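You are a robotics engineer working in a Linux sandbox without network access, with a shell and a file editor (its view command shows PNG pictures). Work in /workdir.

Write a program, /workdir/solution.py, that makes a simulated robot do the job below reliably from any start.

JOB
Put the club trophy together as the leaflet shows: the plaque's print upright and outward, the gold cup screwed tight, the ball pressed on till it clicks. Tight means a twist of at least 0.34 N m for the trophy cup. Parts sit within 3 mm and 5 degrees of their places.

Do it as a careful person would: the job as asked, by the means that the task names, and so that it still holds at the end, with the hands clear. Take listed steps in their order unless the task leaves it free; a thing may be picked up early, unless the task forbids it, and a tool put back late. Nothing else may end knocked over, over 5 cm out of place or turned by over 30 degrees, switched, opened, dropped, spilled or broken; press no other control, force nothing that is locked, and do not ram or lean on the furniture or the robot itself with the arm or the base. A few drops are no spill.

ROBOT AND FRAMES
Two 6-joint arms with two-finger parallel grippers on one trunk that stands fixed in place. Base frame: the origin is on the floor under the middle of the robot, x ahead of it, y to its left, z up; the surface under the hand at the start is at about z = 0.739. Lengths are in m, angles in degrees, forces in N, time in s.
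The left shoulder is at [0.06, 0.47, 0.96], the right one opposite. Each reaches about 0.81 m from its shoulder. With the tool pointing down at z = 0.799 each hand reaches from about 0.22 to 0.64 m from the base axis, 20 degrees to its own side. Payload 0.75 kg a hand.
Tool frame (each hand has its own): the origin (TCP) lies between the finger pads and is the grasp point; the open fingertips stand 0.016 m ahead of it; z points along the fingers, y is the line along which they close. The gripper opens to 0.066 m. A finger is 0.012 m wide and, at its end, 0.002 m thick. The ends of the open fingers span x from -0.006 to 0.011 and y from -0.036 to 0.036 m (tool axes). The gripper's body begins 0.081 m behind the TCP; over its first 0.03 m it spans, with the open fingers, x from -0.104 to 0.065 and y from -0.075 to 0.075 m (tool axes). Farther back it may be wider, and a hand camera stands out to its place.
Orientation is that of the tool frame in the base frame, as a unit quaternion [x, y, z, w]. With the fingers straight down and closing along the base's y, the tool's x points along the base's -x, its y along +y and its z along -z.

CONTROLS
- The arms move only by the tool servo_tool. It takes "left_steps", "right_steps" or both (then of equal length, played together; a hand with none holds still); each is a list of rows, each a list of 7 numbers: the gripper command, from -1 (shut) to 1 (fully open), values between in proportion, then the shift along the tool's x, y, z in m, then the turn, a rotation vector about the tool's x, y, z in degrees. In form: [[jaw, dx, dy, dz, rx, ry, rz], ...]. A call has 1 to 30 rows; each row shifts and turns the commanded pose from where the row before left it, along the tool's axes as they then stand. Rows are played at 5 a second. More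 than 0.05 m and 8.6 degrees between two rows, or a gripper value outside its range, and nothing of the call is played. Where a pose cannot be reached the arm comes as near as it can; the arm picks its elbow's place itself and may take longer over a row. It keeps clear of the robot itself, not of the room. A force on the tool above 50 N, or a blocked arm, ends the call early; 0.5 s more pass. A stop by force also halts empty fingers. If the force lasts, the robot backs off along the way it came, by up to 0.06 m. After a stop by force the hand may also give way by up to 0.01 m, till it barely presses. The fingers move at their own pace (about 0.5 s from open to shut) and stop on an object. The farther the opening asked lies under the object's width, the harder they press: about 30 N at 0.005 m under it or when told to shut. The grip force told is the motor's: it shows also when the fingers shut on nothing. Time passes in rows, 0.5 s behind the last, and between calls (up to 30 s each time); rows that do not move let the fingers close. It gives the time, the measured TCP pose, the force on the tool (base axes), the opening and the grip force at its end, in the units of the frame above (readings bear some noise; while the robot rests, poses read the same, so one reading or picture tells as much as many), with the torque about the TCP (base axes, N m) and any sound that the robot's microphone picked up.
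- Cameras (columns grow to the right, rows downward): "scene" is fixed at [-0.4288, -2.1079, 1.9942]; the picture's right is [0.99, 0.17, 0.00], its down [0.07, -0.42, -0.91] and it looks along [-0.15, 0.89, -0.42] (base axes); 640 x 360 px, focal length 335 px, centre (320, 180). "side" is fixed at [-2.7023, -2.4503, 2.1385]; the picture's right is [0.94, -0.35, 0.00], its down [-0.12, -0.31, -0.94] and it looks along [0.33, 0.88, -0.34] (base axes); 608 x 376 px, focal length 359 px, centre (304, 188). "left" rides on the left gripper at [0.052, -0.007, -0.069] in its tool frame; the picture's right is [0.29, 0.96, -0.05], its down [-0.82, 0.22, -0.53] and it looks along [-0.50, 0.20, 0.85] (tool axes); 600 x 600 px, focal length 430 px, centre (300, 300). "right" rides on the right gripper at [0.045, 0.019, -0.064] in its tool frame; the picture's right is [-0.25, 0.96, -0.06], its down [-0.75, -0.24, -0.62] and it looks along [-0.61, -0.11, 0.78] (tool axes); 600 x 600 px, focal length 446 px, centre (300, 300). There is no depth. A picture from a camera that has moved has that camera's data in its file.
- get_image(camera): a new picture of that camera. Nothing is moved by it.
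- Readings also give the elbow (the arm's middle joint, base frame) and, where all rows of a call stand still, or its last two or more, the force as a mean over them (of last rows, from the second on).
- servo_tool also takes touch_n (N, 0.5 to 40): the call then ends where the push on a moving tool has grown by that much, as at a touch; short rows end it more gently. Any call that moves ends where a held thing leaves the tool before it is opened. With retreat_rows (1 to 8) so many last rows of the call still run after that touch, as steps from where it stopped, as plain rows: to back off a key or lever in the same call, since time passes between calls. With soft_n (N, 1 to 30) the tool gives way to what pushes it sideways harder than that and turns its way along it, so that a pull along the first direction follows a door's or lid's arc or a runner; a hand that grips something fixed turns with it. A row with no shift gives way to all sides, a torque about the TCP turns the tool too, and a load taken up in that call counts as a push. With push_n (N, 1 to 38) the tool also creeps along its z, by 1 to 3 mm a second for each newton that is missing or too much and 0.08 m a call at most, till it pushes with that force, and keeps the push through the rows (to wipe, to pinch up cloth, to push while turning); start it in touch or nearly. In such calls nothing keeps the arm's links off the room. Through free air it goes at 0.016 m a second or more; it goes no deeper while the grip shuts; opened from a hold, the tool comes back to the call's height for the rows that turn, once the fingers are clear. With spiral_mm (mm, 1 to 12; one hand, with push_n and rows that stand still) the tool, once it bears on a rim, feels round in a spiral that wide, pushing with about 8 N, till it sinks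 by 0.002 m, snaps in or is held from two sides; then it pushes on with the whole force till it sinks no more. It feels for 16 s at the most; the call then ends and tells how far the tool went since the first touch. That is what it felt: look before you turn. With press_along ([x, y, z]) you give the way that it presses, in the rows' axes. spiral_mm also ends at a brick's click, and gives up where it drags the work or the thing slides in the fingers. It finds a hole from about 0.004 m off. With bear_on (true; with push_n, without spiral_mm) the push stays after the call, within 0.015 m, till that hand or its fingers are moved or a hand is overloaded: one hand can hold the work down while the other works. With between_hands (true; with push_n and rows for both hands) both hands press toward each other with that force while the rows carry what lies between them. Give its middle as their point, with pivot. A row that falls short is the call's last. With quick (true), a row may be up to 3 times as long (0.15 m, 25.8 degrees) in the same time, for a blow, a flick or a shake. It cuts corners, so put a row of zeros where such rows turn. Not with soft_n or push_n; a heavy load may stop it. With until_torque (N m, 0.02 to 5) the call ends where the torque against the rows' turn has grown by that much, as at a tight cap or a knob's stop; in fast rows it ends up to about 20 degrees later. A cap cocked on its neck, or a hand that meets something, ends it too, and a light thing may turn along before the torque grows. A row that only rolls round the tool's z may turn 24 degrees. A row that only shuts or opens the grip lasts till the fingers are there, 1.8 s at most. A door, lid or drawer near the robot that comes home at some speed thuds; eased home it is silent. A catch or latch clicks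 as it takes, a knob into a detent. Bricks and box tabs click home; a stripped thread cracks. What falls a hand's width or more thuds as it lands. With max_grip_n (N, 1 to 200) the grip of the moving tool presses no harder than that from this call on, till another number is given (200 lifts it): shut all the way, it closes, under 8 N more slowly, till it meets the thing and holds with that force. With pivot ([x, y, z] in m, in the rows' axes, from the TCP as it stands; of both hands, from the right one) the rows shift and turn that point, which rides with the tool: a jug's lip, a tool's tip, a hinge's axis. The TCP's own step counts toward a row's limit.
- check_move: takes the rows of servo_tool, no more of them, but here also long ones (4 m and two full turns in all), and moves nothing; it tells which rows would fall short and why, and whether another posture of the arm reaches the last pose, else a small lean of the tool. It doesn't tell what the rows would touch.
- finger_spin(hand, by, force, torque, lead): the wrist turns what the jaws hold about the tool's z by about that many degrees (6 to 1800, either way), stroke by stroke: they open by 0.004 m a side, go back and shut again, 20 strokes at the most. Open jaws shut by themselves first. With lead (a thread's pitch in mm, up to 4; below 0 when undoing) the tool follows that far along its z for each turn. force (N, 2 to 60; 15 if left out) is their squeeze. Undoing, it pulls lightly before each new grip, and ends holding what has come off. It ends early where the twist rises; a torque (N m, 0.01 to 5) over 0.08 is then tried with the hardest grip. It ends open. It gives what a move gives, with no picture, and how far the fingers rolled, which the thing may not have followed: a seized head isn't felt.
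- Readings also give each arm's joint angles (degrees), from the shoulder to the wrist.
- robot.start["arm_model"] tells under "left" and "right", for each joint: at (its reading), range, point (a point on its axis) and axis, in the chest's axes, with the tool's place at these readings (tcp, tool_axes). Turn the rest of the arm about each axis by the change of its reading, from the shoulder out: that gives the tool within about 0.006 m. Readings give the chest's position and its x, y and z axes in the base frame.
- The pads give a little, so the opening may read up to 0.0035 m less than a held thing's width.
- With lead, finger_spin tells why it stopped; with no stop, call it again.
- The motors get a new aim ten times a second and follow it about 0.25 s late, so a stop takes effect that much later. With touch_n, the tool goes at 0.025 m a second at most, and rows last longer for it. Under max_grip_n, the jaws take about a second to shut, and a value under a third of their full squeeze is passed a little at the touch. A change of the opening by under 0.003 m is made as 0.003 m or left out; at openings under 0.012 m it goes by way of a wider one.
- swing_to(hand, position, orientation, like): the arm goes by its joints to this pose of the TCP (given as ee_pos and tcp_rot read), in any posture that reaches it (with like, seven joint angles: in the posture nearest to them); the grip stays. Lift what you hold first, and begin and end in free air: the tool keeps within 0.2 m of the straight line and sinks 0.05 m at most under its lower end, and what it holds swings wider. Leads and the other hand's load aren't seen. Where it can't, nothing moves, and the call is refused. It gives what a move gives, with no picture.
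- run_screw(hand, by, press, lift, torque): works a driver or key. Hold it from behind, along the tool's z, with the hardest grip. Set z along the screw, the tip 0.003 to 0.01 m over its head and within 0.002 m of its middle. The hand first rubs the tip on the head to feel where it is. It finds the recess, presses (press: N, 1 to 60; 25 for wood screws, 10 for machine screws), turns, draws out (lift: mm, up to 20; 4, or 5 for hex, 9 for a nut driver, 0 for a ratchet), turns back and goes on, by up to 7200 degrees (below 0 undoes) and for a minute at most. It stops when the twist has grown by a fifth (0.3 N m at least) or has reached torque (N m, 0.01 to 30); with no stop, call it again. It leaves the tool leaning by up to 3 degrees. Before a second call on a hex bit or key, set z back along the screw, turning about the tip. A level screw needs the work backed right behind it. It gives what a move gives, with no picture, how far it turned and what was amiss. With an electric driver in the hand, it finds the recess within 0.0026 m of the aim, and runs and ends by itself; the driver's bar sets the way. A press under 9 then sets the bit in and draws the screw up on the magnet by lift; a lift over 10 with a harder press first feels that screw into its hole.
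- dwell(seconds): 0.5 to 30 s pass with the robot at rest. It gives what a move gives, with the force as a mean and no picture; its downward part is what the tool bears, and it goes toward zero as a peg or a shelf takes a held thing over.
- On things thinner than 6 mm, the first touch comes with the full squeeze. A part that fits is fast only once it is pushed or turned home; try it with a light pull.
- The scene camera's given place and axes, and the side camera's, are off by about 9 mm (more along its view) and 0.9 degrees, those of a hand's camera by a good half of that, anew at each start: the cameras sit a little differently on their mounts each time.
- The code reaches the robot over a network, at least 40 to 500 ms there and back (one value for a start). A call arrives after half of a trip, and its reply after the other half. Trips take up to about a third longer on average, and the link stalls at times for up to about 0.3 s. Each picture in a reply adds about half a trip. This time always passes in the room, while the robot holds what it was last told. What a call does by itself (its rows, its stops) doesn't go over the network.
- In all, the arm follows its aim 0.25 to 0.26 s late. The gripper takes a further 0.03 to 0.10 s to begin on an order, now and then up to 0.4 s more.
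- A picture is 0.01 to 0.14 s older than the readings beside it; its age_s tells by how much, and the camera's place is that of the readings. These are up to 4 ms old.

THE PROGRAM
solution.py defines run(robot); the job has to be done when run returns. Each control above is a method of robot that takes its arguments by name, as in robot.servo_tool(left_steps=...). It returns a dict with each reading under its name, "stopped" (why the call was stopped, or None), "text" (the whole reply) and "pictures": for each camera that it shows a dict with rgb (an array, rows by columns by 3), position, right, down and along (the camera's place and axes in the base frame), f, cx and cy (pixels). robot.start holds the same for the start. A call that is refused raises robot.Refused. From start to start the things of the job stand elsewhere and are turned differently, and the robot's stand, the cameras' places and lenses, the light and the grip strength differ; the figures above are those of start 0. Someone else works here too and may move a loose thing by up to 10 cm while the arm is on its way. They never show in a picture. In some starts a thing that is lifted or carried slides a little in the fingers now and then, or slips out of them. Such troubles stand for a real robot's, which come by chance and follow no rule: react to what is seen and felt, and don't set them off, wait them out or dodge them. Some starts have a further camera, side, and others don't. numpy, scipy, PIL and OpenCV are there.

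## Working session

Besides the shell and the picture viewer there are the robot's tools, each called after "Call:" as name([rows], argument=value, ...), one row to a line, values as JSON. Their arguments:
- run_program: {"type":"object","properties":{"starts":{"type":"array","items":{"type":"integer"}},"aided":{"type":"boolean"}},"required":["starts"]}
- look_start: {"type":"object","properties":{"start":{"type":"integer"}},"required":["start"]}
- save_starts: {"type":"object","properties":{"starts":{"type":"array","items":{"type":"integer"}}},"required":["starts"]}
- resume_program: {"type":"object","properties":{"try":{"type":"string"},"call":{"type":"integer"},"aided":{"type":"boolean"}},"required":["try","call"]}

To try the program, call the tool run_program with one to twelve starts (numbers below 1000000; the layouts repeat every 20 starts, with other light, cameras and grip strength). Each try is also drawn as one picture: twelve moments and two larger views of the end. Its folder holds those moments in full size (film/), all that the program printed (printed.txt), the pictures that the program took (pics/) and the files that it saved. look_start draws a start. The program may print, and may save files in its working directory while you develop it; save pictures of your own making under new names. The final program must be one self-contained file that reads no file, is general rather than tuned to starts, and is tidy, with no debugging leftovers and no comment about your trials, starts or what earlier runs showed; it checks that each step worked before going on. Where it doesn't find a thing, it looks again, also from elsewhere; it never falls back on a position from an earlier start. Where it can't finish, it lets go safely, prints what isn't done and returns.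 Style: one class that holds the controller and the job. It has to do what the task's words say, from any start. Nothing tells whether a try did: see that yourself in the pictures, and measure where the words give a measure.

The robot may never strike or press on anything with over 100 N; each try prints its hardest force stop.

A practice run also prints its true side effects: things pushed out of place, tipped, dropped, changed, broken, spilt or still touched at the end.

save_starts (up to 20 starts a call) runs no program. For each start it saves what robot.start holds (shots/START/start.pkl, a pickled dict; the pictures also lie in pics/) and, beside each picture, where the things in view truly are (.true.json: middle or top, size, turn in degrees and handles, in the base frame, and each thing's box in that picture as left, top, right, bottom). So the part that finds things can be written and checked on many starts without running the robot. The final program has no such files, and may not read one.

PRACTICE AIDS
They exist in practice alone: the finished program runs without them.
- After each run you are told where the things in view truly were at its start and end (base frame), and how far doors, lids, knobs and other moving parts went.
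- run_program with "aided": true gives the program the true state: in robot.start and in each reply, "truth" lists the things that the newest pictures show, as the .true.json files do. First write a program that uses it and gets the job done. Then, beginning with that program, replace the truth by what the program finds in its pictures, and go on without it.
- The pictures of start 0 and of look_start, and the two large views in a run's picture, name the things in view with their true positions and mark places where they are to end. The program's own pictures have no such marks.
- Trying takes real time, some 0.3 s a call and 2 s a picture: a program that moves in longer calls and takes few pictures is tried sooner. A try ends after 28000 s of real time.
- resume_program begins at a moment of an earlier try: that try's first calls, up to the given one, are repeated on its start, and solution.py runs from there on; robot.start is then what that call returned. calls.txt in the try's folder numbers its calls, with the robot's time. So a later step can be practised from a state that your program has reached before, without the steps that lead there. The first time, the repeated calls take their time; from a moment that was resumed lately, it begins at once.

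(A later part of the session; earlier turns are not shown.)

```bash
cd /workdir && cat src/h_moving.py src/i_handling.py
```

```text
    # ------------------------------------------------------------ moving

    def spheres(self, hand, q, gap, load=True):
        """Centres and radii of spheres that fill the forearm, the hand and what it holds, at each posture."""
        local, name = hand_spheres(gap, self.state[hand, "mount"][:3, 3]), self.held(hand)
        if load and name:
            form = self.forms[name]
            points = np.vstack([p[::len(p) // 24 + 1, :3] for p in (form.corners, form.edges, form.walls)])
            local = np.vstack([local, np.c_[apply(self.state[name], points * self.size), np.full(len(points), 3 * MM)]])
        forearm, tool = links(hand, q + self.state[hand, "zeros"])
        centres = np.concatenate([apply(forearm, np.outer(np.arange(6) * 0.05, EZ)), apply(tool, local[:, :3])], -2)
        return centres, np.r_[np.full(6, 0.048), local[:, 3]]

    def clearance(self, hand, q, gap=None, ignore=(), tips=1):
        """The free room round the arm at each posture, as far as it is under some centimetres.
        The room at the fingertips counts tips times, and again so often over the table."""
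        gap = max(self.gap(hand), self.jaws[hand]) if gap is None else gap
        centres, radii = self.spheres(hand, q, gap, self.held(hand) not in ignore)
        height = centres[..., 2] - self.table
        room = distance_to(DECK, centres, 0)
        for shoulder in SHOULDER.values():
            away = centres - shoulder[:3, 3]
            room = np.minimum(room, np.maximum(norm(away[..., :2], axis=-1) - 0.09, away[..., 2] - 0.08))
        if self.bench is not None:
            room = np.minimum(room, distance_to(BACKDROP, apply(self.bench, centres), radii + 0.04))
        reach = np.broadcast_to(radii + 0.04, room.shape)
        for name in self.things():
            if name not in ignore and self.parent[name] not in HANDS:
                form = self.forms[name]
                near = cdist([self.middle(name)], centres.reshape(-1, 3)).reshape(room.shape) < form.radius + reach
                local = apply(inv(self.place(name)), centres[near]) / self.size
                room[near] = np.minimum(room[near], self.size * distance_to(form, local, reach[near]))
        if OTHER[hand] not in ignore:
            others, sizes = self.spheres(OTHER[hand], self.joints[OTHER[hand]], self.gap(OTHER[hand]))
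            near = ((centres > others.min(0) - 0.14) & (centres < others.max(0) + 0.14)).all(-1)
            room[near] = np.minimum(room[near], (cdist(centres[near], others) - sizes).min(1) - 0.01)
        weights = np.where(radii < 6 * MM, tips, 1)
        return np.minimum((room - radii) * weights, (height - radii) * weights ** 2).min(-1)

    def effort(self, hand, stations, gap=None, ignore=(), margin=0.012, tips=3):
        """The cost of passing through the tool poses stations[0], stations[1], ...; infinite where it can't be done."""
        q = self.solve(hand, np.array(stations))
        cost = np.where(np.ptp(q, axis=0).max(-1) < 1.0, strain(q).max(0), np.inf)
        room = np.where(np.isfinite(cost), apply(stations[0], -0.2 * EZ)[..., 2] - self.table - 0.045, 0)
        for posture in q:
            able = room > 0
            room[able] = np.minimum(room[able], self.clearance(hand, posture[able], gap, ignore, tips))
        return cost + np.where(room > 0, 4 * ramp(room, margin, 0) ** 2, np.inf)

    def lag(self, hand, q, way):
        """By how much weight and friction keep each joint from its aim while it turns this way (-1 to 1)."""
        forearm, tool = links(hand, q)
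        lever = sum(norm((T - SHOULDER[hand])[..., :2, 3], axis=-1, keepdims=True) * share
                    for T, share in ((forearm @ FOREARM, 0.8), (tool, 0.2)))
        sag = np.radians([-0.06, -0.2, -0.15, 0, 0.35, -0.08] + lever * [0, 4.2, 0, 0, 0, 0])
        friction = np.radians([0.2, 0.45, 0.3, 0.28, 0.3, 0.25] + lever * [0, 1.4, 0, 0, 0, 0])
        return sag - way * friction + self.lag_trim[hand][0] * (1 - way) / 2 + self.lag_trim[hand][1] * (1 + way) / 2

    def anchor(self, hand):
        """Gives the arm a known aim that keeps it where it is."""
        self.aims[hand] = self.joints[hand] - self.lag(hand, self.joints[hand], 0)
        T = forward(hand, self.aims[hand])
        self.note(self.robot.swing_to(hand=hand, position=T[:3, 3].tolist(),
                                      orientation=Rotation.from_matrix(T[:3, :3]).as_quat().tolist(),
                                      like=np.insert(np.degrees(self.aims[hand]), 2, 0).tolist()))

    def command(self, hand, aims, **stops):
        """Sends the arm's aim through these joint angles. Tells whether one of the stops ended the move."""
        aims = np.clip(aims, LOWEST - 2 * DEG, HIGHEST + 2 * DEG)
        aims = np.vstack([self.aims[hand], resample(hand, [self.aims[hand], *aims, aims[-1]], 0.045, 8 * DEG)])
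        T = forward(hand, aims)
        steps = inv(T[:-1]) @ T[1:]
        rows = np.c_[np.full(len(steps), 2 * self.jaws[hand] / FULL_GAP - 1), steps[:, :3, 3],
                     Rotation.from_matrix(steps[:, :3, :3]).as_rotvec(degrees=True)]
        for first in range(0, len(rows), 30):
            reply = self.robot.servo_tool(**{hand + "_steps": rows[first:first + 30].tolist()}, **stops)
            self.note(reply)
            self.aims[hand] = aims[:first + 31][-1]
            if reply["stopped"] or "approached as far" in reply["text"]:
                for each in HANDS:
                    self.anchor(each)
                if self.held(hand) and "left the tool" in reply["text"]:
                    self.lose(self.held(hand))
                if stops:
                    return True
                raise RuntimeError(f"the {hand} arm didn't get there: {reply['stopped'] or 'out of reach'}")
        return False

    def follow(self, hand, path, force=None, **stops):
        """Moves the joints along a path, aiming ahead by their lag and by what the force on the work takes.
        A move without a force goes through free air and teaches that lag."""
        path = np.vstack([self.joints[hand], path])
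        if not np.isfinite(path).all():
            raise RuntimeError(f"the {hand} arm can't reach")
        way = np.clip(np.diff(path, axis=0) / (0.04 * DEG), -1, 1)
        aims = path - self.lag(hand, path, np.vstack([way[0], way]))
        if force is not None:
            aims += [force @ derivative(lambda angles: forward(hand, angles), q)[:3] / STIFFNESS for q in path]
        stopped = self.command(hand, aims, **stops)
        if force is None:
            miss = np.clip(self.joints[hand] - path[-1], -DEG, DEG) * [0.3, 0.6, 0.3, 0.2, 0.2, 0.2]
            self.lag_trim[hand] = np.clip(self.lag_trim[hand] + miss * (way[-1] == [[-1], [1]]), -TRIM, TRIM)
        return stopped

    def glide(self, hand, T, stride=0.008, force=None):
        """Moves the tool straight to T."""
        start = self.tool(hand)
        step = offset(T, start)
        count = int(max(norm(step[:3]) / stride, norm(step[3:]) / (4 * DEG))) + 1
        path = self.solve(hand, np.array([nudged(start, step * k / count) for k in range(count + 1)]))
        if not np.abs(np.diff(path, axis=0)).max() < 1:
            raise RuntimeError(f"the {hand} arm can't reach")
        self.follow(hand, path[1:], force)

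    def travel(self, hand, T):
        """Takes the tool to T by the shortest of some ways over and round what stands there."""
        def trip(corners):
            path = np.vstack([corners[0], resample(hand, corners, 0.025, 6 * DEG)])
            gone = np.r_[0, np.cumsum(norm(np.diff(forward(hand, path)[:, :3, 3], axis=0), axis=1))]
            return path[1:], self.clearance(hand, path), gone

        def detours(q):
            here = self.tool(hand, q)
            inward = unit((SHOULDER[hand] - here)[:3, 3] * (1, 1, 0))
            sideways = [0, 0.16 * inward, *apply(about_z(np.arange(0, 360, 60)), 0.07 * inward)]
            moves = [up * EZ + side for up in (0, 0.04, 0.09, 0.15, 0.24) for side in sideways]
            raised = q + np.radians(self.random.normal((0, -20, 5, 0, 0, 0), (12, 12, 15, 5, 15, 0), (30, 6)))
            postures = np.clip(np.r_[self.solve(hand, pose(p=moves) @ here), raised], LOWEST, HIGHEST)
            rooms = [(p, trip([q, p])[1]) for p in postures if np.abs(p - q).max() < 2]
            return [p for p, room in rooms if room.min() > min(room[0], 0.012) - 0.003]

        def length(corners):
            points = forward(hand, np.array(corners))[:, :3, 3]
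            return norm(np.diff(points, axis=0), axis=1).sum() + 0.05 * norm(np.diff(corners, axis=0), axis=1).sum()

        def ways():
            yield start, goal
            yield from sorted(itertools.product([start], detours(start), detours(goal), [goal]), key=length)

        start, goal = self.joints[hand], self.solve(hand, T)
        if not np.isfinite(strain(goal)):
            raise RuntimeError(f"the {hand} arm can't reach")
        best = np.inf, None
        for count, (path, room, gone) in enumerate(map(trip, ways())):
            wanted = np.minimum(0.03, np.minimum(room[0] + 0.25 * gone, room[-1] + 0.25 * (gone[-1] - gone)))
            if room.min() > min(room[0], room[-1], 0.012) - 0.003 and (wanted - room).max() < best[0]:
                best = (wanted - room).max(), path
            if best[0] < (3 + count / 100) * MM:
                break
        if best[1] is None:
            raise RuntimeError(f"the {hand} arm has no free way")
        self.follow(hand, best[1])

    def park(self, hand):
        T = shift(0.25, -0.38 * SENSE[hand], self.table + 0.33) @ about_y(180)
        if norm(offset(T, self.tool(hand))) > 0.06:
            self.travel(hand, T)

    def set_jaws(self, hand, gap):
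        if gap != self.jaws[hand] or gap > self.gap(hand) + 5 * MM:
            self.jaws[hand] = gap
            self.command(hand, [self.aims[hand]] * 3)

    def settle(self, hand, T, tip, tolerance):
        """Corrects the arm until tip, a pose in the tool, is sideways within tolerance of where T puts it."""
        scales = np.r_[tolerance, tolerance, 1.5 * MM, np.full(3, 1.2 * DEG)]

        def miss(q):
            return offset(inv(T @ tip) @ self.tool(hand, q) @ tip, pose()) / scales

        for attempt in range(10):
            error = miss(self.joints[hand])
            if max(norm(error[:2]), np.abs(error).max()) < 1 + 0.15 * attempt:
                return
            ease = np.radians([3, 2 if np.abs(error[2:]).max() > 0.8 else 0, 1.5, 1.5, 1.5, 3])
            J = derivative(miss, self.joints[hand]) * ease
            self.follow(hand, [self.joints[hand] - ease * np.linalg.solve(J.T @ J + np.eye(6), J.T @ error)])
    # ------------------------------------------------------------ planning grips

    def grips(self, family):
        """A family of grips as poses of the tool in the part's frame."""
        return scaled(family.poses, self.size) @ shift(z=-family.pads)

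    def opening(self, width):
        return min(width * self.size + 0.013, FULL_GAP)

    def goal(self, name):
        return self.place(SEATS[name].host) @ scaled(SEATS[name].pose, self.size)

    def rise(self, name, seated):
        """The shift that lifts a part free."""
        if not seated:
            return shift(z=0.04)
        depth = (ROD_TOP - BLOCK_TOP) * MM if name == "column" else SEATS[name].depth
        return pose(p=self.goal(name)[:3, 2] * (depth * self.size + 0.022))

    def handling(self, hand, name, T, grips, width, seated=False, step=10):
        """For each grip, the least cost of taking or leaving a part at T, and the tool's pose for it."""
        spins = UPRIGHT if name == "plaque" else about_z(np.arange(0, 360, step) + np.degrees(np.arctan2(T[2, 1], T[2, 0])))
        tools = T @ spins[:, None] @ grips
        stations = [tools @ shift(z=-back) for back in (0, 0.025, 0.055)] + [self.rise(name, seated) @ tools]
        cost = self.effort(hand, stations, self.opening(width), (name, OTHER[hand])) + 1 + tools[..., 2, 2]
        return cost.min(0), tools[cost.argmin(0), np.arange(len(grips))]

    def leaving(self, hand, name, T, seated=False):
        """The cost and the tool's pose for leaving the held part at T."""
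        cost, tools = self.handling(hand, name, T, inv(self.state[name])[None], self.widths[hand], seated)
        return cost[0], tools[0]

    def options(self, name, T, seated=False, step=10):
        """All grips of both hands on a part that lies at T: what they cost there, and how to take them."""
        costs, plans = [], []
        for hand, family in itertools.product(HANDS, KINDS[name].grips):
            cost, tools = self.handling(hand, name, T, self.grips(family), family.width, seated, step)
            costs.extend(cost + family.prices / 2)
            plans += [Record(hand=hand, grip=grip, width=family.width) for grip in inv(T) @ tools]
        return np.array(costs), plans

    def footprint(self, name):
        """Points of the table over which a thing lies."""
        form = self.forms[name]
        return apply(self.place(name), np.vstack([form.corners, form.edges[::8, :3], form.walls[::8, :3]]) * self.size)[:, :2]

    def free_spots(self, name):
        """Free places on the table for a part, the handiest first."""
        spots = np.array(list(itertools.product(np.arange(0.25, 0.55, 0.04), np.arange(-0.4, 0.41, 0.04))))
        taken = [self.footprint(other) for other in self.things() if other != name]
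        taken += [self.footprint("base") + share * (self.site - self.rod()[:2, 3]) for share in (0.5, 1)]
        room = cdist(spots, np.vstack(taken)).min(1) - self.forms[name].radius
        along, behind, _ = apply(self.bench, np.c_[spots, np.full(len(spots), self.table)]).T
        reach = cdist(spots, [T[:2, 3] for T in SHOULDER.values()]).min(1)
        cost = norm(spots - self.middle(name)[:2], axis=1) + np.abs(reach - 0.38) + 0.2 * ramp(room, 0.05, 0)
        return [spots[i] for i in cost.argsort() if room[i] > 0.005 and -0.58 < along[i] < 0.12 and TABLE_EDGE + 0.06 < behind[i] < 0]

    def relay(self, name, cost_of):
        """The best pose on the table at which to leave a part for a new grip. cost_of tells what getting there costs,
        from that pose and the costs of the grips there."""
        best, onward = (np.inf, None), self.options(name, self.goal(name), True)[0] if self.done else 0
        for rank, spot in enumerate(self.free_spots(name)[:25]):
            for T in shift(*spot, self.table) @ scaled(RELAYS[name], self.size):
                there = self.options(name, T, step=30)[0]
                cost = 0.3 * rank + cost_of(T, there) + min((there + onward).min(), 2 * DETOUR)
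                best = min(best, (cost, T), key=lambda option: option[0])
            if best[0] < 2.5 * (rank + 1):
                break
        if best[1] is None:
            raise RuntimeError(f"there is no place to set the {name} down")
        return best[1]

    # ------------------------------------------------------------ handling parts

    def grasped(self, hand):
        width = self.widths[hand] * self.size
        return max(0.8 * width - 3 * MM, 0.35 * width) < self.gap(hand) < width + 4 * MM

    def approach(self, hand, name, grip, gap):
        """Brings the open fingers to a grip, looking at the thing again on the way."""
        self.travel(hand, self.place(name) @ grip @ shift(z=-0.055))
        self.set_jaws(hand, FULL_GAP)
        self.require(self.look(hand, *self.bearers(name), name), name)
        self.jaws[hand] = gap
        self.glide(hand, self.place(name) @ grip @ shift(z=-0.025))
        self.require(self.look(hand, name), name)
        self.settle(hand, self.place(name) @ grip @ shift(z=-0.022), PADS, 1.5 * MM)
        self.glide(hand, self.place(name) @ grip @ shift(z=-0.002), 0.005)
        if apply(self.place(name) @ grip, FINGERTIPS)[:, 2].min() < self.table + 2.5 * MM:
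            self.glide(hand, shift(z=-2 * MM) @ self.place(name) @ grip, 2 * MM, TOUCH)
        else:
            self.settle(hand, self.place(name) @ grip, PADS, 1.1 * MM)

    def grasp(self, hand, name, grip, width):
        self.approach(hand, name, grip, self.opening(width))
        self.widths[hand] = width
        self.set_jaws(hand, 0)
        if not self.grasped(hand):
            self.withdraw(hand)
            self.unsettle(name)
            raise RuntimeError(f"the fingers missed the {name}")
        self.attach(name, hand)
        self.loosen(name, spread((1, 2, 1), (2, 3, 3)), PADS)
        self.assume(lambda: (self.state[name] @ grip @ PADS)[1:2, 3], [MM * (0.4 if width == KINDS[name].grips[0].width else 3)])

    def pick(self, name, plan):
        rise = self.rise(name, self.parent[name] != "room")
        self.park(OTHER[plan.hand])
        self.grasp(plan.hand, name, plan.grip, plan.width)
        self.glide(plan.hand, rise @ self.tool(plan.hand), 0.006, TOUCH)
        self.check_hold(plan.hand, name)

    def check_hold(self, hand, name):
        if not self.grasped(hand):
            self.lose(name)
        self.unsettle(name, 0.3)
        return self.look(hand, name)

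    def withdraw(self, hand):
        self.set_jaws(hand, self.opening(self.widths[hand]))
        self.glide(hand, self.tool(hand) @ shift(z=-0.05), force=TOUCH)

    def release(self, hand, name, parent):
        self.attach(name, parent)
        self.unsettle(name, 0.5)
        self.withdraw(hand)

    def over(self, name, T, height):
        """The tool's pose that holds a part height above T, along T's axis; a round part keeps its spin."""
        here = self.place(name)
        R = T[:3, :3] if name == "plaque" else rot_between(here[:3, 2], T[:3, 2]) @ here[:3, :3]
        return pose(R, apply(T, height * EZ)) @ inv(self.state[name])

    def touch_down(self, hand, T):
        """Lowers the tool to about T, till the table takes the load."""
        for height in np.arange(4, -7, -2) * MM:
            self.glide(hand, shift(z=height) @ T, 2 * MM, TOUCH)
            if self.reply[hand + "_contact_force"][2] > 7:
                break

    def put_down(self, hand, name):
        T = self.relay(name, lambda there, _: self.leaving(hand, name, there)[0])
        self.park(OTHER[hand])
        self.travel(hand, self.rise(name, False) @ self.leaving(hand, name, T)[1])
        self.check_hold(hand, name)
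        self.glide(hand, shift(z=8 * MM) @ self.over(name, T, 0))
        self.touch_down(hand, self.over(name, T, 0))
        self.release(hand, name, "room")
        if name == "ball":
            self.forms[name] = GLOBE
        self.require(self.look(hand, name), name)

    def present(self, hand, name, tools, prices):
        """Holds a part up so that the other hand can take one of these tool poses in the part's frame; gives that one."""
        places = self.random.uniform((0.22, -0.15, 0.1), (0.45, 0.15, 0.3), (4000, 3)) + self.table * EZ
        poses = pose(Rotation.random(len(places), self.random).as_matrix(), places)
        own = poses @ inv(self.state[name])
        cost = self.effort(hand, [own, own @ shift(z=-0.05)], FULL_GAP, [OTHER[hand]], 0.05, 1) + 4 * places[:, 2]
        best = cost.argsort()[:400]
        stations = [poses[best, None] @ tools @ shift(z=-back) for back in (0, 0.055)]
        cost = cost[best, None] + prices + self.effort(OTHER[hand], stations, FULL_GAP, [hand], 0.05, 1)
        if not np.isfinite(cost).any():
            raise RuntimeError(f"the other hand can't get to the {name}")
        i, j = np.unravel_index(cost.argmin(), cost.shape)
        self.park(OTHER[hand])
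        self.travel(hand, own[best[i]])
        self.check_hold(hand, name)
        return tools[j]

    def crowding(self, hand, name, tools):
        """What it costs that the other hand comes near this one at these tool poses in the held part's frame."""
        own, others = (hand_spheres(FULL_GAP, self.state[h, "mount"][:3, 3]) for h in (hand, OTHER[hand]))
        room = np.array([(cdist(apply(self.state[name] @ T, others[:, :3]), own[:, :3]) - own[:, 3] - others[:, 3:]).min()
                         for T in tools])
        return np.where(room > 6 * MM, 3 * ramp(room, 0.03, 0) ** 2, np.inf)

    def show_print(self, hand):
        """Holds the plaque up to the other hand's camera."""
        cameras = [pose(p=BLANK.middle) @ about_x(-90) @ about_z(around) @ about_y(slant) @ shift(z=-0.22) @ about_z(roll)
                   for around in range(0, 360, 90) for slant in (20, 40) for roll in range(0, 360, 60)]
        tools = cameras @ inv(self.state[OTHER[hand], "mount"])
        tool = self.present(hand, "plaque", tools, self.crowding(hand, "plaque", tools))
        self.travel(OTHER[hand], self.place("plaque") @ tool)
        self.set_jaws(OTHER[hand], FULL_GAP)
        self.read_print(self.look(OTHER[hand], "plaque"))

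    def hand_over(self, giver, name):
        taker, family = OTHER[giver], KINDS[name].grips[0]
        grips = self.grips(family)
        onward = self.handling(taker, name, self.goal(name), grips, family.width, seated=True)[0]
        prices = family.prices + np.minimum(onward, DETOUR) + self.crowding(giver, name, grips)
        self.grasp(taker, name, self.present(giver, name, grips, prices), family.width)
        self.withdraw(giver)
        self.park(giver)
        self.check_hold(taker, name)

    def height(self, name):
        """How far a part is from its seat, along the seat's axis."""
        return (inv(self.goal(name)) @ self.place(name))[2, 3]

    def watch(self, name, earlier):
        """The free hand looks at the held part and at the mouth of its seat from the side."""
        mouth = apply(self.goal(name), self.size * (SEATS[name].tip + SEATS[name].depth + 4 * MM) * EZ)
        points = np.vstack([self.corners(name), mouth + directions(40) * (0.03, 0.03, 0)])
        view = self.look(self.go_and_see(points, (0.19, 0.24, 0.3, 0.38), (28, 15, 42, 56), [name], earlier), *self.done, name)
        if sum(view.seen[other] for other in self.done) < -0.4:
            self.require(self.inspect("base"), "base")
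        return view

    def insert(self, hand, name):
        """Brings the held part over its seat, lines it up by both cameras, lowers it as far as it goes and lets go."""
        seat, helper = SEATS[name], OTHER[hand]
        depth, proud = seat.depth * self.size, seat.proud * self.size

        def lower(height, stride, force=TOUCH):
            self.glide(hand, self.over(name, self.goal(name), height), stride, force)

        def line_up(height):
            tip = self.state[name] @ shift(z=seat.tip * self.size)
            self.settle(hand, self.over(name, self.goal(name), height), tip, seat.tolerance)

        def feel_round(radius):
            a = np.linspace(0, 4 * np.pi, 20)
            r = radius * np.sin(a / 4) ** 0.5
            circle = self.goal(name) @ shift(r * np.cos(a), r * np.sin(a))
            tools = np.array([self.over(name, T, self.height(name) - 6 * MM) for T in circle])
            self.follow(hand, self.solve(hand, tools), TOUCH)

        self.park(helper)
        self.travel(hand, self.rise(name, True) @ self.leaving(hand, name, self.goal(name), seated=True)[1])
        views = [self.check_hold(hand, name)]
        views.append(self.watch(name, views))
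        for attempt in range(4):
            views.append(self.watch(name, views))
            if self.forms[name] is GLOBE:
                raise RuntimeError("the ball has turned in the fingers")
            lower(depth + 7 * MM, 5 * MM, None)
            line_up(depth + 4 * MM)
            self.look(helper, seat.host, name)
            line_up(depth + 4 * MM)
            lower(depth - 6 * MM, 2 * MM)
            if self.height(name) > depth - 3 * MM:
                feel_round((1.2 + 0.4 * attempt) * MM)
                self.check_hold(hand, name)
            self.look(helper, seat.host, name)
            if self.height(name) < depth - 3 * MM:
                break
            lower(depth + 20 * MM, 5 * MM)
            self.check_hold(hand, name)
        else:
            raise RuntimeError(f"the {name} doesn't go in")
        for _ in range(5):
            before = self.height(name)
            lower(max(before - 14 * MM, proud - 2 * MM), 3 * MM)
            if self.height(name) < proud + 1.5 * MM:
                break
            if self.height(name) > before - 1 * MM:
                feel_round(0.8 * MM)
        self.look(helper, seat.host, name)
        self.release(hand, name, seat.host)
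```

```bash
cd /workdir && cat src/a_geom.py src/c_parts.py src/e_arm.py
```

```text
import copy
import itertools
from types import SimpleNamespace as Record

import cv2
import numpy as np
from numpy.linalg import inv, norm
from scipy.linalg import block_diag
from scipy.spatial import ConvexHull
from scipy.spatial.distance import cdist
from scipy.spatial.transform import Rotation

MM = 1e-3
DEG = np.pi / 180
EX, EY, EZ = np.eye(3)


# ---------------------------------------------------------------- poses
# A pose is a 4 x 4 matrix. Most of these functions also take and give stacks of poses.

def pose(R=np.eye(3), p=(0, 0, 0)):
    T = np.zeros(np.broadcast_shapes(np.shape(R)[:-2], np.shape(p)[:-1]) + (4, 4))
    T[..., :3, :3], T[..., :3, 3], T[..., 3, 3] = R, p, 1
    return T


def shift(x=0.0, y=0.0, z=0.0):
    return pose(p=np.stack(np.broadcast_arrays(x, y, z), -1))


def turn(axis, a):
    i, j = (axis + 1) % 3, (axis + 2) % 3
    T = np.zeros(np.shape(a) + (4, 4)) + np.eye(4)
    T[..., i, i], T[..., i, j], T[..., j, i], T[..., j, j] = np.cos(a), -np.sin(a), np.sin(a), np.cos(a)
    return T


def about_x(degrees):
    return turn(0, np.radians(degrees))


def about_y(degrees):
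    return turn(1, np.radians(degrees))


def about_z(degrees):
    return turn(2, np.radians(degrees))


def scaled(T, factor):
    return pose(T[..., :3, :3], T[..., :3, 3] * factor)


def apply(T, points):
    moved = np.asarray(points) @ np.swapaxes(T[..., :3, :3], -1, -2)
    return moved + (T[..., :3, 3] if np.ndim(points) == 1 else T[..., None, :3, 3])


def unit(v):
    return v / (norm(v, axis=-1, keepdims=True) + 1e-12)


def ramp(x, zero, one):
    return np.clip((x - zero) / (one - zero), 0, 1)


def rot(vector):
    return cv2.Rodrigues(np.array(vector, float))[0]


def rot_between(a, b):
    """The smallest rotation that takes the unit vector a to b."""
    axis = np.cross(a, b)
    return rot(unit(axis) * np.arctan2(norm(axis), a @ b))


def angle(a, b):
    return np.arccos(np.clip(unit(a) @ unit(b), -1, 1))


def nudged(T, step):
    """T shifted by step[:3] and turned about its own origin by step[3:], in its parent's axes. Vectors just add."""
    return T + step if T.ndim == 1 else pose(rot(step[3:]) @ T[:3, :3], T[:3, 3] + step[:3])


def offset(A, B):
    """The step that nudges B to A."""
    if A.ndim == 1:
        return A - B
    return np.concatenate([A[:3, 3] - B[:3, 3], cv2.Rodrigues(A[:3, :3] @ B[:3, :3].T)[0][:, 0]])


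def spread(mm, degrees):
    """The covariance of a pose, from one or three deviations for its place and for its turn."""
    return np.diag(np.r_[np.ones(3) * mm * MM, np.ones(3) * degrees * DEG] ** 2)
# ---------------------------------------------------------------- the kit
# Nominal sizes in mm. The kit's true size is one factor that is estimated along with the poses.

BLOCK_TOP, BLOCK_FRONT, ROD_Y, ROD_TOP = 39.4, -57.7, -14.1, 123.0
ROD_WIDTH = 6 * MM
SOCKETS = (shift(-36.7, 28.1, 67.6) @ about_y(22), shift(36.7, 46.2, 67.6) @ about_y(-22))


def base_shape():
    rod, front = shift(y=ROD_Y), BLOCK_FRONT - 9.5
    pieces = [
        box((-64.7, 64.7), (BLOCK_FRONT, -BLOCK_FRONT), (0, BLOCK_TOP), foot=0.4,
            spots=[("stone", (x, y, BLOCK_TOP), EZ) for x in (-55, -25, 25, 55) for y in (-48, -15, 15)]),
        lathe([(12.2, BLOCK_TOP), (10.7, 46.7)], [(0, 1.5), (1, 1.5)], spots=[("mirror", 7, 46.7, 0, 1)], frame=rod),
        lathe([(2.9, 46.7), (2.9, ROD_TOP - 1), (1.9, ROD_TOP)], [(2, 1)], frame=rod),
        box((-42, 42), (front, BLOCK_FRONT), (1.9, 5), weight=0.7)]
    pieces += [lathe([(8.35, -27), (8.35, 0)], [(1, 2)], [(5.3, -1.4, -0.7, 0.7)],
                     [("gold", 8.35, -12, 1, 0), ("mirror", 6.5, 0, 0, 1)], socket, weight=2) for socket in SOCKETS]
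    for side in (-1, 1):
        pieces.append(box(sorted((36.8 * side, 44.8 * side)), (front, front + 1.2), (1.9, 39.2),
                          spots=[("gold", (40 * side, front, z), -EY) for z in (12, 30)]))
        pieces.append(box(sorted((40.9 * side, 44.8 * side)), (front + 0.4, BLOCK_FRONT), (1.9, 39.2),
                          spots=[("mirror", (42.5 * side, front + 4.5, 39.2), EZ)]))
    return shape(pieces)


def column_shape():
    return shape([lathe([(20, 0.7), (20, 3.5), (19.8, 8), (19.8, 52), (20, 56.5), (19.8, 60), (19.3, 60.6)],
                        [(0, 0.4), (1, 1), (2, 1.5), (3, 1.5), (4, 1.5), (5, 1)],
                        [(13.2, 58.5, -0.7, 0.7), (14.5, 60.6, 0, 1)],
                        [("blue", 20, 20, 1, 0), ("blue", 20, 42, 1, 0), ("blue", 16.5, 60, 0, 1), ("dark", 7, 58, 0, 1)])])


def disc_shape():
    return shape([lathe([(27, 1), (27, 10.8), (25.6, 12.2)], [(0, 0.4), (1, 1)], [(3.4, 10.5, -0.7, 0.7), (5, 12.2, 0, 1)],
                        [("pale", 12, 12, 0, 1), ("pale", 22, 12, 0, 1), ("dark", 1, 10.5, 0, 1)])])


def cup_shape():
    return shape([
        lathe([(7.1, 23), (12.7, 26), (20.8, 33), (24.3, 42), (25.3, 51), (26, 60.3)], [(5, 1)],
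              [(4.3, 58.7, -0.7, 0.7), (5.7, 60.3, 0, 1)],
              [("mirror", 12, 60, 0, 1), ("mirror", 22, 60, 0, 1), ("gold", 24, 44, 1, -0.2)]),
        lathe([(7.1, 12.8), (7.1, 23)]),
        lathe([(17.9, 0), (17.9, 3.6), (7.1, 12.8)], [(0, 1), (1, 0.7)], spots=[("gold", 13, 7, 0.7, 0.7)])])


def peg_piece():
    return lathe([(2.8, -27.9), (3.85, -26.8), (3.85, -16.6)], [(0, 2), (2, 1)], weight=3,
                 spots=[("mirror", 3.85, -20, 1, 0), ("mirror", 3.85, -25, 1, 0), ("mirror", 1.5, -27.9, 0, -1)])


def plaque_shape(faces=(("mirror", -1), ("dark", 1))):
    spots = [(colour, (x, 2 * side, z), side * EY) for colour, side in faces for x in (-32, -22, 22, 32) for z in (8, 28, 40)]
    return shape([box((-40, 40), (-2, 2), (0, 50), spots=spots)])


def cue_shape():
    return shape([lathe([(4.65, 0), (4.6, 73.5), (4.5, 77.2), (3, 162), (2.9, 168), (2.85, 170)],
                        [(0, 2), (1, 3), (2, 1), (3, 2), (4, 2), (5, 3)],
                        spots=[("dark", 4.6, 45, 1, 0), ("dark", 4.6, 62, 1, 0), ("wood", 4.2, 95, 1, 0),
                               ("wood", 3.6, 130, 1, 0), ("blue", 1, 170, 0, 1)])])


def stand_shape(filled=False):
    pieces = [box((-30, 30), (-30, 30), (0, 4.2), foot=0.5,
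                  spots=[("wood", (x, y, 4.2), EZ) for x in (-22, 0, 22) for y in (-24, 24)])]
    pieces += [box((-30, 30), sorted((3.1 * side, 16.3 * side)), (4.2, 20.2), foot=0.3,
                   spots=[("wood", (x, 10 * side, 20.2), EZ) for x in (-22, 0, 22)]) for side in (-1, 1)]
    return shape(pieces + [box((-40, 40), (-2, 2), (4.5, 54.5))] * filled)


def rack_shape():
    holes = [lathe([(5.6, 0), (5.6, 1)], holes=[(5.6, 27.7, 0, 1)], frame=shift(x)).edges for x in (-55, 0, 55)]
    return shape([box((-85, 85), (-22.5, 22.5), (0, 27.7), foot=0.5, lines=holes,
                      spots=[("wood", (x, side * y, z), n) for x in (-75, -28, 28, 75) for side in (-1, 1)
                             for y, z, n in ((14, 27.7, EZ), (22.5, 17, side * EY))])])


def finger_piece(side, gap, back, front, **options):
    """A length of finger between two sections, each given as (z, lowest x, highest x, inner y, outer y)."""
    return block([[[(s[i], side * (gap / MM / 2 + s[j]), s[0]) for s in (back, front)] for j in (3, 4)] for i in (1, 2)],
                 **options)


def fingertip_shape(gap):
    return shape([finger_piece(side, gap, (-15, -15.5, 13.2, 3.3, 15.4), (16.2, -4.5, 5.6, 0.1, 1.8), foot=0,
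                               spots=[("dark", (x, side * gap / MM / 2, z), -side * EY) for x, z in ((0, 10), (0, 3), (7, -8))])
                  for side in (-1, 1)], crease=0)


def gripper_shape(gap, whole):
    """What hides things: the fingers, a little enlarged, and if whole also the rest of the hand."""
    pieces = [finger_piece(side, gap, (-60, -33, 25.5, 6.5, 37), (17, -5.3, 6.3, -0.6, 2.4)) for side in (-1, 1)]
    if whole:
        pieces += [box((-30, 30), (-75, 75), (-112, -62)), box((-104, 65), (-28, 28), (-135, -81)),
                   box((35, 65), (-28, 28), (-81, -55)), box((-32, 32), (-32, 32), (-230, -110))]
    return shape(pieces)


def turned(step, *postures, arc=360):
    """The postures, each at every step of degrees about the vertical."""
    return np.concatenate([about_z(np.arange(0, arc, step)) @ scaled(p, MM) for p in postures or [pose()]])


def holds(width, tilt, places, copies=(pose(),), frame=pose(), price=0):
    """Grips across width at each of the places (x and z on the part, z on the fingers). The tool points along the
    frame's -z or leans from it by up to tilt; copies are the symmetries of the part that give further grips."""
    rows = list(itertools.product(enumerate(places), range(-tilt, tilt + 1, 10), copies))
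    return Record(width=width * MM, pads=np.array([place[2] for (_, place), _, _ in rows]) * MM,
                  poses=np.array([T @ shift(x * MM, 0, z * MM) @ frame @ about_y(180 + lean) for (_, (x, z, _)), lean, T in rows]),
                  prices=np.array([price + 0.2 * rank + (lean / 55) ** 2 for (rank, _), lean, _ in rows]))


def kind(form, colours, rests=None, fallen=None, support=0.55, grips=()):
    """One of the colours shows on the thing; rests and fallen are its poses on a table; a true fit reaches support."""
    return Record(form=form, colours=[BINS + COLOURS.index(c) for c in colours.split()], rests=rests, fallen=fallen,
                  support=support, grips=grips)


def seat(host, T, depth, tolerance, tip=0, proud=0):
    """A part belongs at T in host. Its end at z = tip enters depth before that and must be aimed within tolerance.
    Until it is screwed or pressed home, it stands proud by so much."""
    return Record(host=host, pose=scaled(T, MM), depth=depth * MM, tolerance=tolerance * MM, tip=tip * MM, proud=proud * MM)


UPRIGHT = pose()[None]
GLOBE, PEG, BLANK = shape([globe(17, "red")], sphere=17), shape([peg_piece()]), plaque_shape(faces=())
BACK_TO_FRONT, UPSIDE_DOWN = about_z(180), shift(z=50 * MM) @ about_y(180)
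FLIPS = pose(), BACK_TO_FRONT, UPSIDE_DOWN, UPSIDE_DOWN @ BACK_TO_FRONT
CUP_ON_SIDE, BALL_RESTS = shift(-30, 0, 17.7) @ about_y(81), shift(z=17) @ about_y(np.array([70, 100]))
CUE = kind(cue_shape(), "wood", None, turned(6, shift(-85, 0, 4.7) @ about_y(90.5)), 0.5,
           [holds(7, 90, [(0, 152, 8), (0, 130, 8), (0, 108, 8), (0, 145, 14), (0, 105, 14), (0, 70, 14)])])
KINDS = {
    "ball": kind(shape([globe(17, "red"), peg_piece()], sphere=17), "red", shift(z=17 * MM)[None],
                 grips=[holds(34, 170, [(0, 0, 8)]), holds(34, 130, [(0, 0, 8)], about_x(np.array([-24, 24])), price=1),
                        holds(34, 80, [(0, 0, 8)], about_x(np.array([-46, 46])), price=2),
                        holds(41, 170, [(0, 0, 8)], about_x(np.array([-66, -46, 46, 66])), price=8)]),
    "column": kind(column_shape(), "blue", UPRIGHT, turned(12, shift(-30, 0, 20) @ about_y(90), arc=180), 0.46,
                   [holds(40, 90, [(0, 42, 7), (0, 50, 7)])]),
    "cup": kind(cup_shape(), "gold", UPRIGHT, np.r_[turned(12, CUP_ON_SIDE), turned(360, shift(z=60.3) @ about_y(180))],
                grips=[holds(51, 150, [(0, 52, 8), (0, 47, 10)])]),
    "disc": kind(disc_shape(), "pale", UPRIGHT, None, 0.5, [holds(54, 50, [(0, 7, 11), (0, 8.5, 12)])]),
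    "rack": kind(rack_shape(), "wood", turned(6, about_z(180), arc=180)),
    "base": kind(base_shape(), "gold", turned(8), support=0.48),
    "stand": kind(stand_shape(), "wood", turned(8, about_z(180), arc=180), support=0.5),
    "plaque": kind(plaque_shape(), "mirror dark", turned(8, shift(z=2.3)),
                   turned(8, shift(0, -25, 2) @ about_x(-90), shift(0, 25, 2) @ about_x(90), arc=180),
                   grips=[holds(4, 60, [(0, 43, 10), (-28, 43, 10), (28, 43, 10)], FLIPS),
                          holds(50, 50, [(22, 25, 15), (-22, 25, 15), (22, 25, 18), (-22, 25, 18)], FLIPS, about_x(90))]),
    "first cue": CUE,
    "second cue": CUE}
RACK_HOLES = "rack", [shift(x, 0, 5) for x in (-55, 0, 55)]
HOLDERS = {"plaque": ("stand", [shift(z=4.5)]), "first cue": RACK_HOLES, "second cue": RACK_HOLES}

# How a part may be set down to be taken anew. The other parts are passed from hand to hand.
RELAYS = dict(column=UPRIGHT, disc=UPRIGHT, cup=np.r_[UPRIGHT, turned(60, CUP_ON_SIDE)], ball=turned(60, *BALL_RESTS))

# The steps of the leaflet, in its order.
SEATS = {
    "plaque": seat("base", shift(0, BLOCK_FRONT - 5, 5), 34.2, 0.5),
    "column": seat("base", shift(0, ROD_Y, BLOCK_TOP), 7.3, 1.0),
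    "disc": seat("base", shift(0, ROD_Y, BLOCK_TOP + 60), 23.6, 0.7),
    "cup": seat("base", shift(0, ROD_Y, BLOCK_TOP + 72), 11.6, 0.6, proud=4.6),
    "ball": seat("cup", shift(z=76.3), 11.9, 0.7, tip=-27.9, proud=2),
    "first cue": seat("base", SOCKETS[0] @ shift(z=-25), 25, 0.7),
    "second cue": seat("base", SOCKETS[1] @ shift(z=-25), 25, 0.7)}

# The cup is tight at 0.34 N m; the wrist's friction reads as twist too, so it is turned up to this reading.
AMPLE_TWIST = 0.58

# What a new grip is worth against awkward postures, and how many moves a step may take.
DETOUR, PATIENCE = 7.0, 24

# Leaflets lean behind and beside the rack, and other work lies beyond them: the arms keep out of there.
BACKDROP = shape([block([[[(x, y, 0), (x, y + 65, 280)] for y in (80, 600)] for x in (-900, 900)]),
                  block([[[(x, y, 0), (x + 50, y, 280)] for y in (-35, 600)] for x in (195, 900)]),
                  box((330, 900), (-300, 0), (0, 80))])
TABLE_EDGE = -0.25

# Where the left hand surveys the table from (x, y, heading, lean); the right one mirrors it.
STATIONS = np.array([(0.38, 0.40, 65, 10), (0.25, 0.18, 0, 5), (0.31, 0.06, 25, -5), (0.3, 0.04, -90, 15), (0.36, 0.17, -60, 0)])
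# ---------------------------------------------------------------- the arms

HANDS = ("left", "right")
OTHER = dict(left="right", right="left")
SENSE = dict(left=-1, right=1)
SHOULDER = dict(left=shift(0.06, 0.47, 0.96), right=shift(0.06, -0.47, 0.96))
UPPER_ARM, FOREARM, WRIST = shift(0.06, 0, 0.3), shift(z=0.3), shift(z=0.1998)
LOWEST = np.radians([-170, -98, 20, -172, 8, -172])
HIGHEST = np.radians([170, 69, 172, 172, 124, 172])
COMFORT = np.radians([20, 10, 35, 25, 18, 25])
PLAY = spread(0.7, 0.15)
TRIM = np.radians([0.2, 0.8, 0.3, 0.2, 0.4, 0.3])
STIFFNESS = np.array([185, 190, 360, 55, 120, 13])
TOUCH = np.zeros(3)
FULL_GAP = 0.066
PADS = shift(z=0.009)
FINGERTIPS = np.array([(-0.005, 0, 0.016), (0.006, 0, 0.016)])
DECK = shape([box((-400, 187), (-700, 700), (600, 837))])


def links(hand, q):
    """The poses of the forearm and of the tool at the joint angles q."""
    s = SENSE[hand]
    forearm = SHOULDER[hand] @ turn(2, s * q[..., 0]) @ turn(1, q[..., 1]) @ UPPER_ARM @ turn(1, q[..., 2])
    return forearm, forearm @ FOREARM @ turn(2, s * q[..., 3]) @ turn(1, q[..., 4]) @ turn(2, s * q[..., 5]) @ WRIST


def forward(hand, q):
    return links(hand, q)[1]


def inverse(hand, T):
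    """The joint angles for a tool pose; NaN where the arm is too short."""
    s = SENSE[hand]
    x, y, z = np.moveaxis((inv(SHOULDER[hand]) @ T @ inv(WRIST))[..., :3, 3], -1, 0)
    upper, fore, crank = norm(UPPER_ARM[:3, 3]), FOREARM[2, 3], np.arctan2(UPPER_ARM[0, 3], UPPER_ARM[2, 3])
    cos = (x * x + y * y + z * z - upper ** 2 - fore ** 2) / (2 * upper * fore)
    bend = np.arccos(np.where(np.abs(cos) <= 1, cos, np.nan))
    heading = np.arctan2(y, x)
    lean = np.arctan2(np.hypot(x, y), z) - np.arctan2(fore * np.sin(bend), upper + fore * cos)
    W = turn(1, -lean - bend) @ turn(2, -heading) @ T
    return np.stack([s * heading, lean - crank, bend + crank, s * np.arctan2(W[..., 1, 2], W[..., 0, 2]),
                     np.arccos(np.clip(W[..., 2, 2], -1, 1)), s * np.arctan2(W[..., 2, 1], -W[..., 2, 0])], -1)


def derivative(function, q):
    here = function(q)
    return np.array([offset(function(q + step), here) for step in 1e-4 * np.eye(6)]).T / 1e-4


def read_joints(hand, reply):
    """The joint angles of a reply, sharpened by its finer reading of the tool's pose."""
    q = np.radians(np.delete(reply[hand + "_joint angles"], 2))
    read = pose(Rotation.from_quat(reply[hand + "_tcp_rot"]).as_matrix(), reply[hand + "_ee_pos"])
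    J = derivative(lambda angles: forward(hand, angles), q)
    return q + J.T @ np.linalg.solve(J @ J.T + np.diag([0.004] * 3 + [1] * 3), offset(read, forward(hand, q)))


def camera_pose(picture):
    axes = np.c_[picture["right"], picture["down"], picture["along"]]
    return pose(Rotation.from_matrix(axes).as_matrix(), picture["position"])


def strain(q):
    """How awkward a posture is: 0 well inside the joints' ranges, infinite outside."""
    spare = np.minimum(q - LOWEST, HIGHEST - q)
    return np.where((spare > 0).all(-1), ramp(spare, COMFORT, 0) ** 2 @ (2, 2, 5, 2, 2, 2), np.inf)


def hand_spheres(gap, eye):
    """Spheres (x, y, z, radius) that fill a hand with its camera at eye."""
    finger = [(x, y, z, r) for xs, y, z, r in (
        ((-3, 1, 5), 1.3, 13.5, 2.8), ((-5, 1, 7), 3.3, 7, 4), ((-6, 6), 5.5, -1, 5.5), ((-8, 7), 8.5, -12, 8),
        ((-10, 8), 12.5, -27, 12), ((-10, 8), 18, -46, 17), ((0,), 24, -68, 24)) for x in xs]
    spheres = [(x, side * (gap / MM / 2 + y), z, r) for side in (-1, 1) for x, y, z, r in finger]
    spheres += [(0, y, -95, 32) for y in (-55, -20, 20, 55)]
    spheres += [(-50, 0, -110, 34), (-82, 0, -108, 34), (*eye / MM, 23), (42, eye[1] / MM, -98, 28),
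                (0, 0, -135, 44), (0, 0, -170, 40), (0, 0, -200, 46)]
    return np.array(spheres) * MM


def resample(hand, corners, stride, twist):
    """A path through joint postures in steps of at most stride (m) and twist (rad) of the tool."""
    path = []
    for a, b in zip(corners, corners[1:]):
        T = forward(hand, np.linspace(a, b, 5))
        moves = norm(np.reshape([offset(B, A) for A, B in zip(T, T[1:])], (4, 2, 3)), axis=2)
        count = max(4 * (moves / (stride, twist)).max(), np.abs(b - a).max() / twist)
        path.extend(np.linspace(a, b, int(count) + 2)[1:])
```

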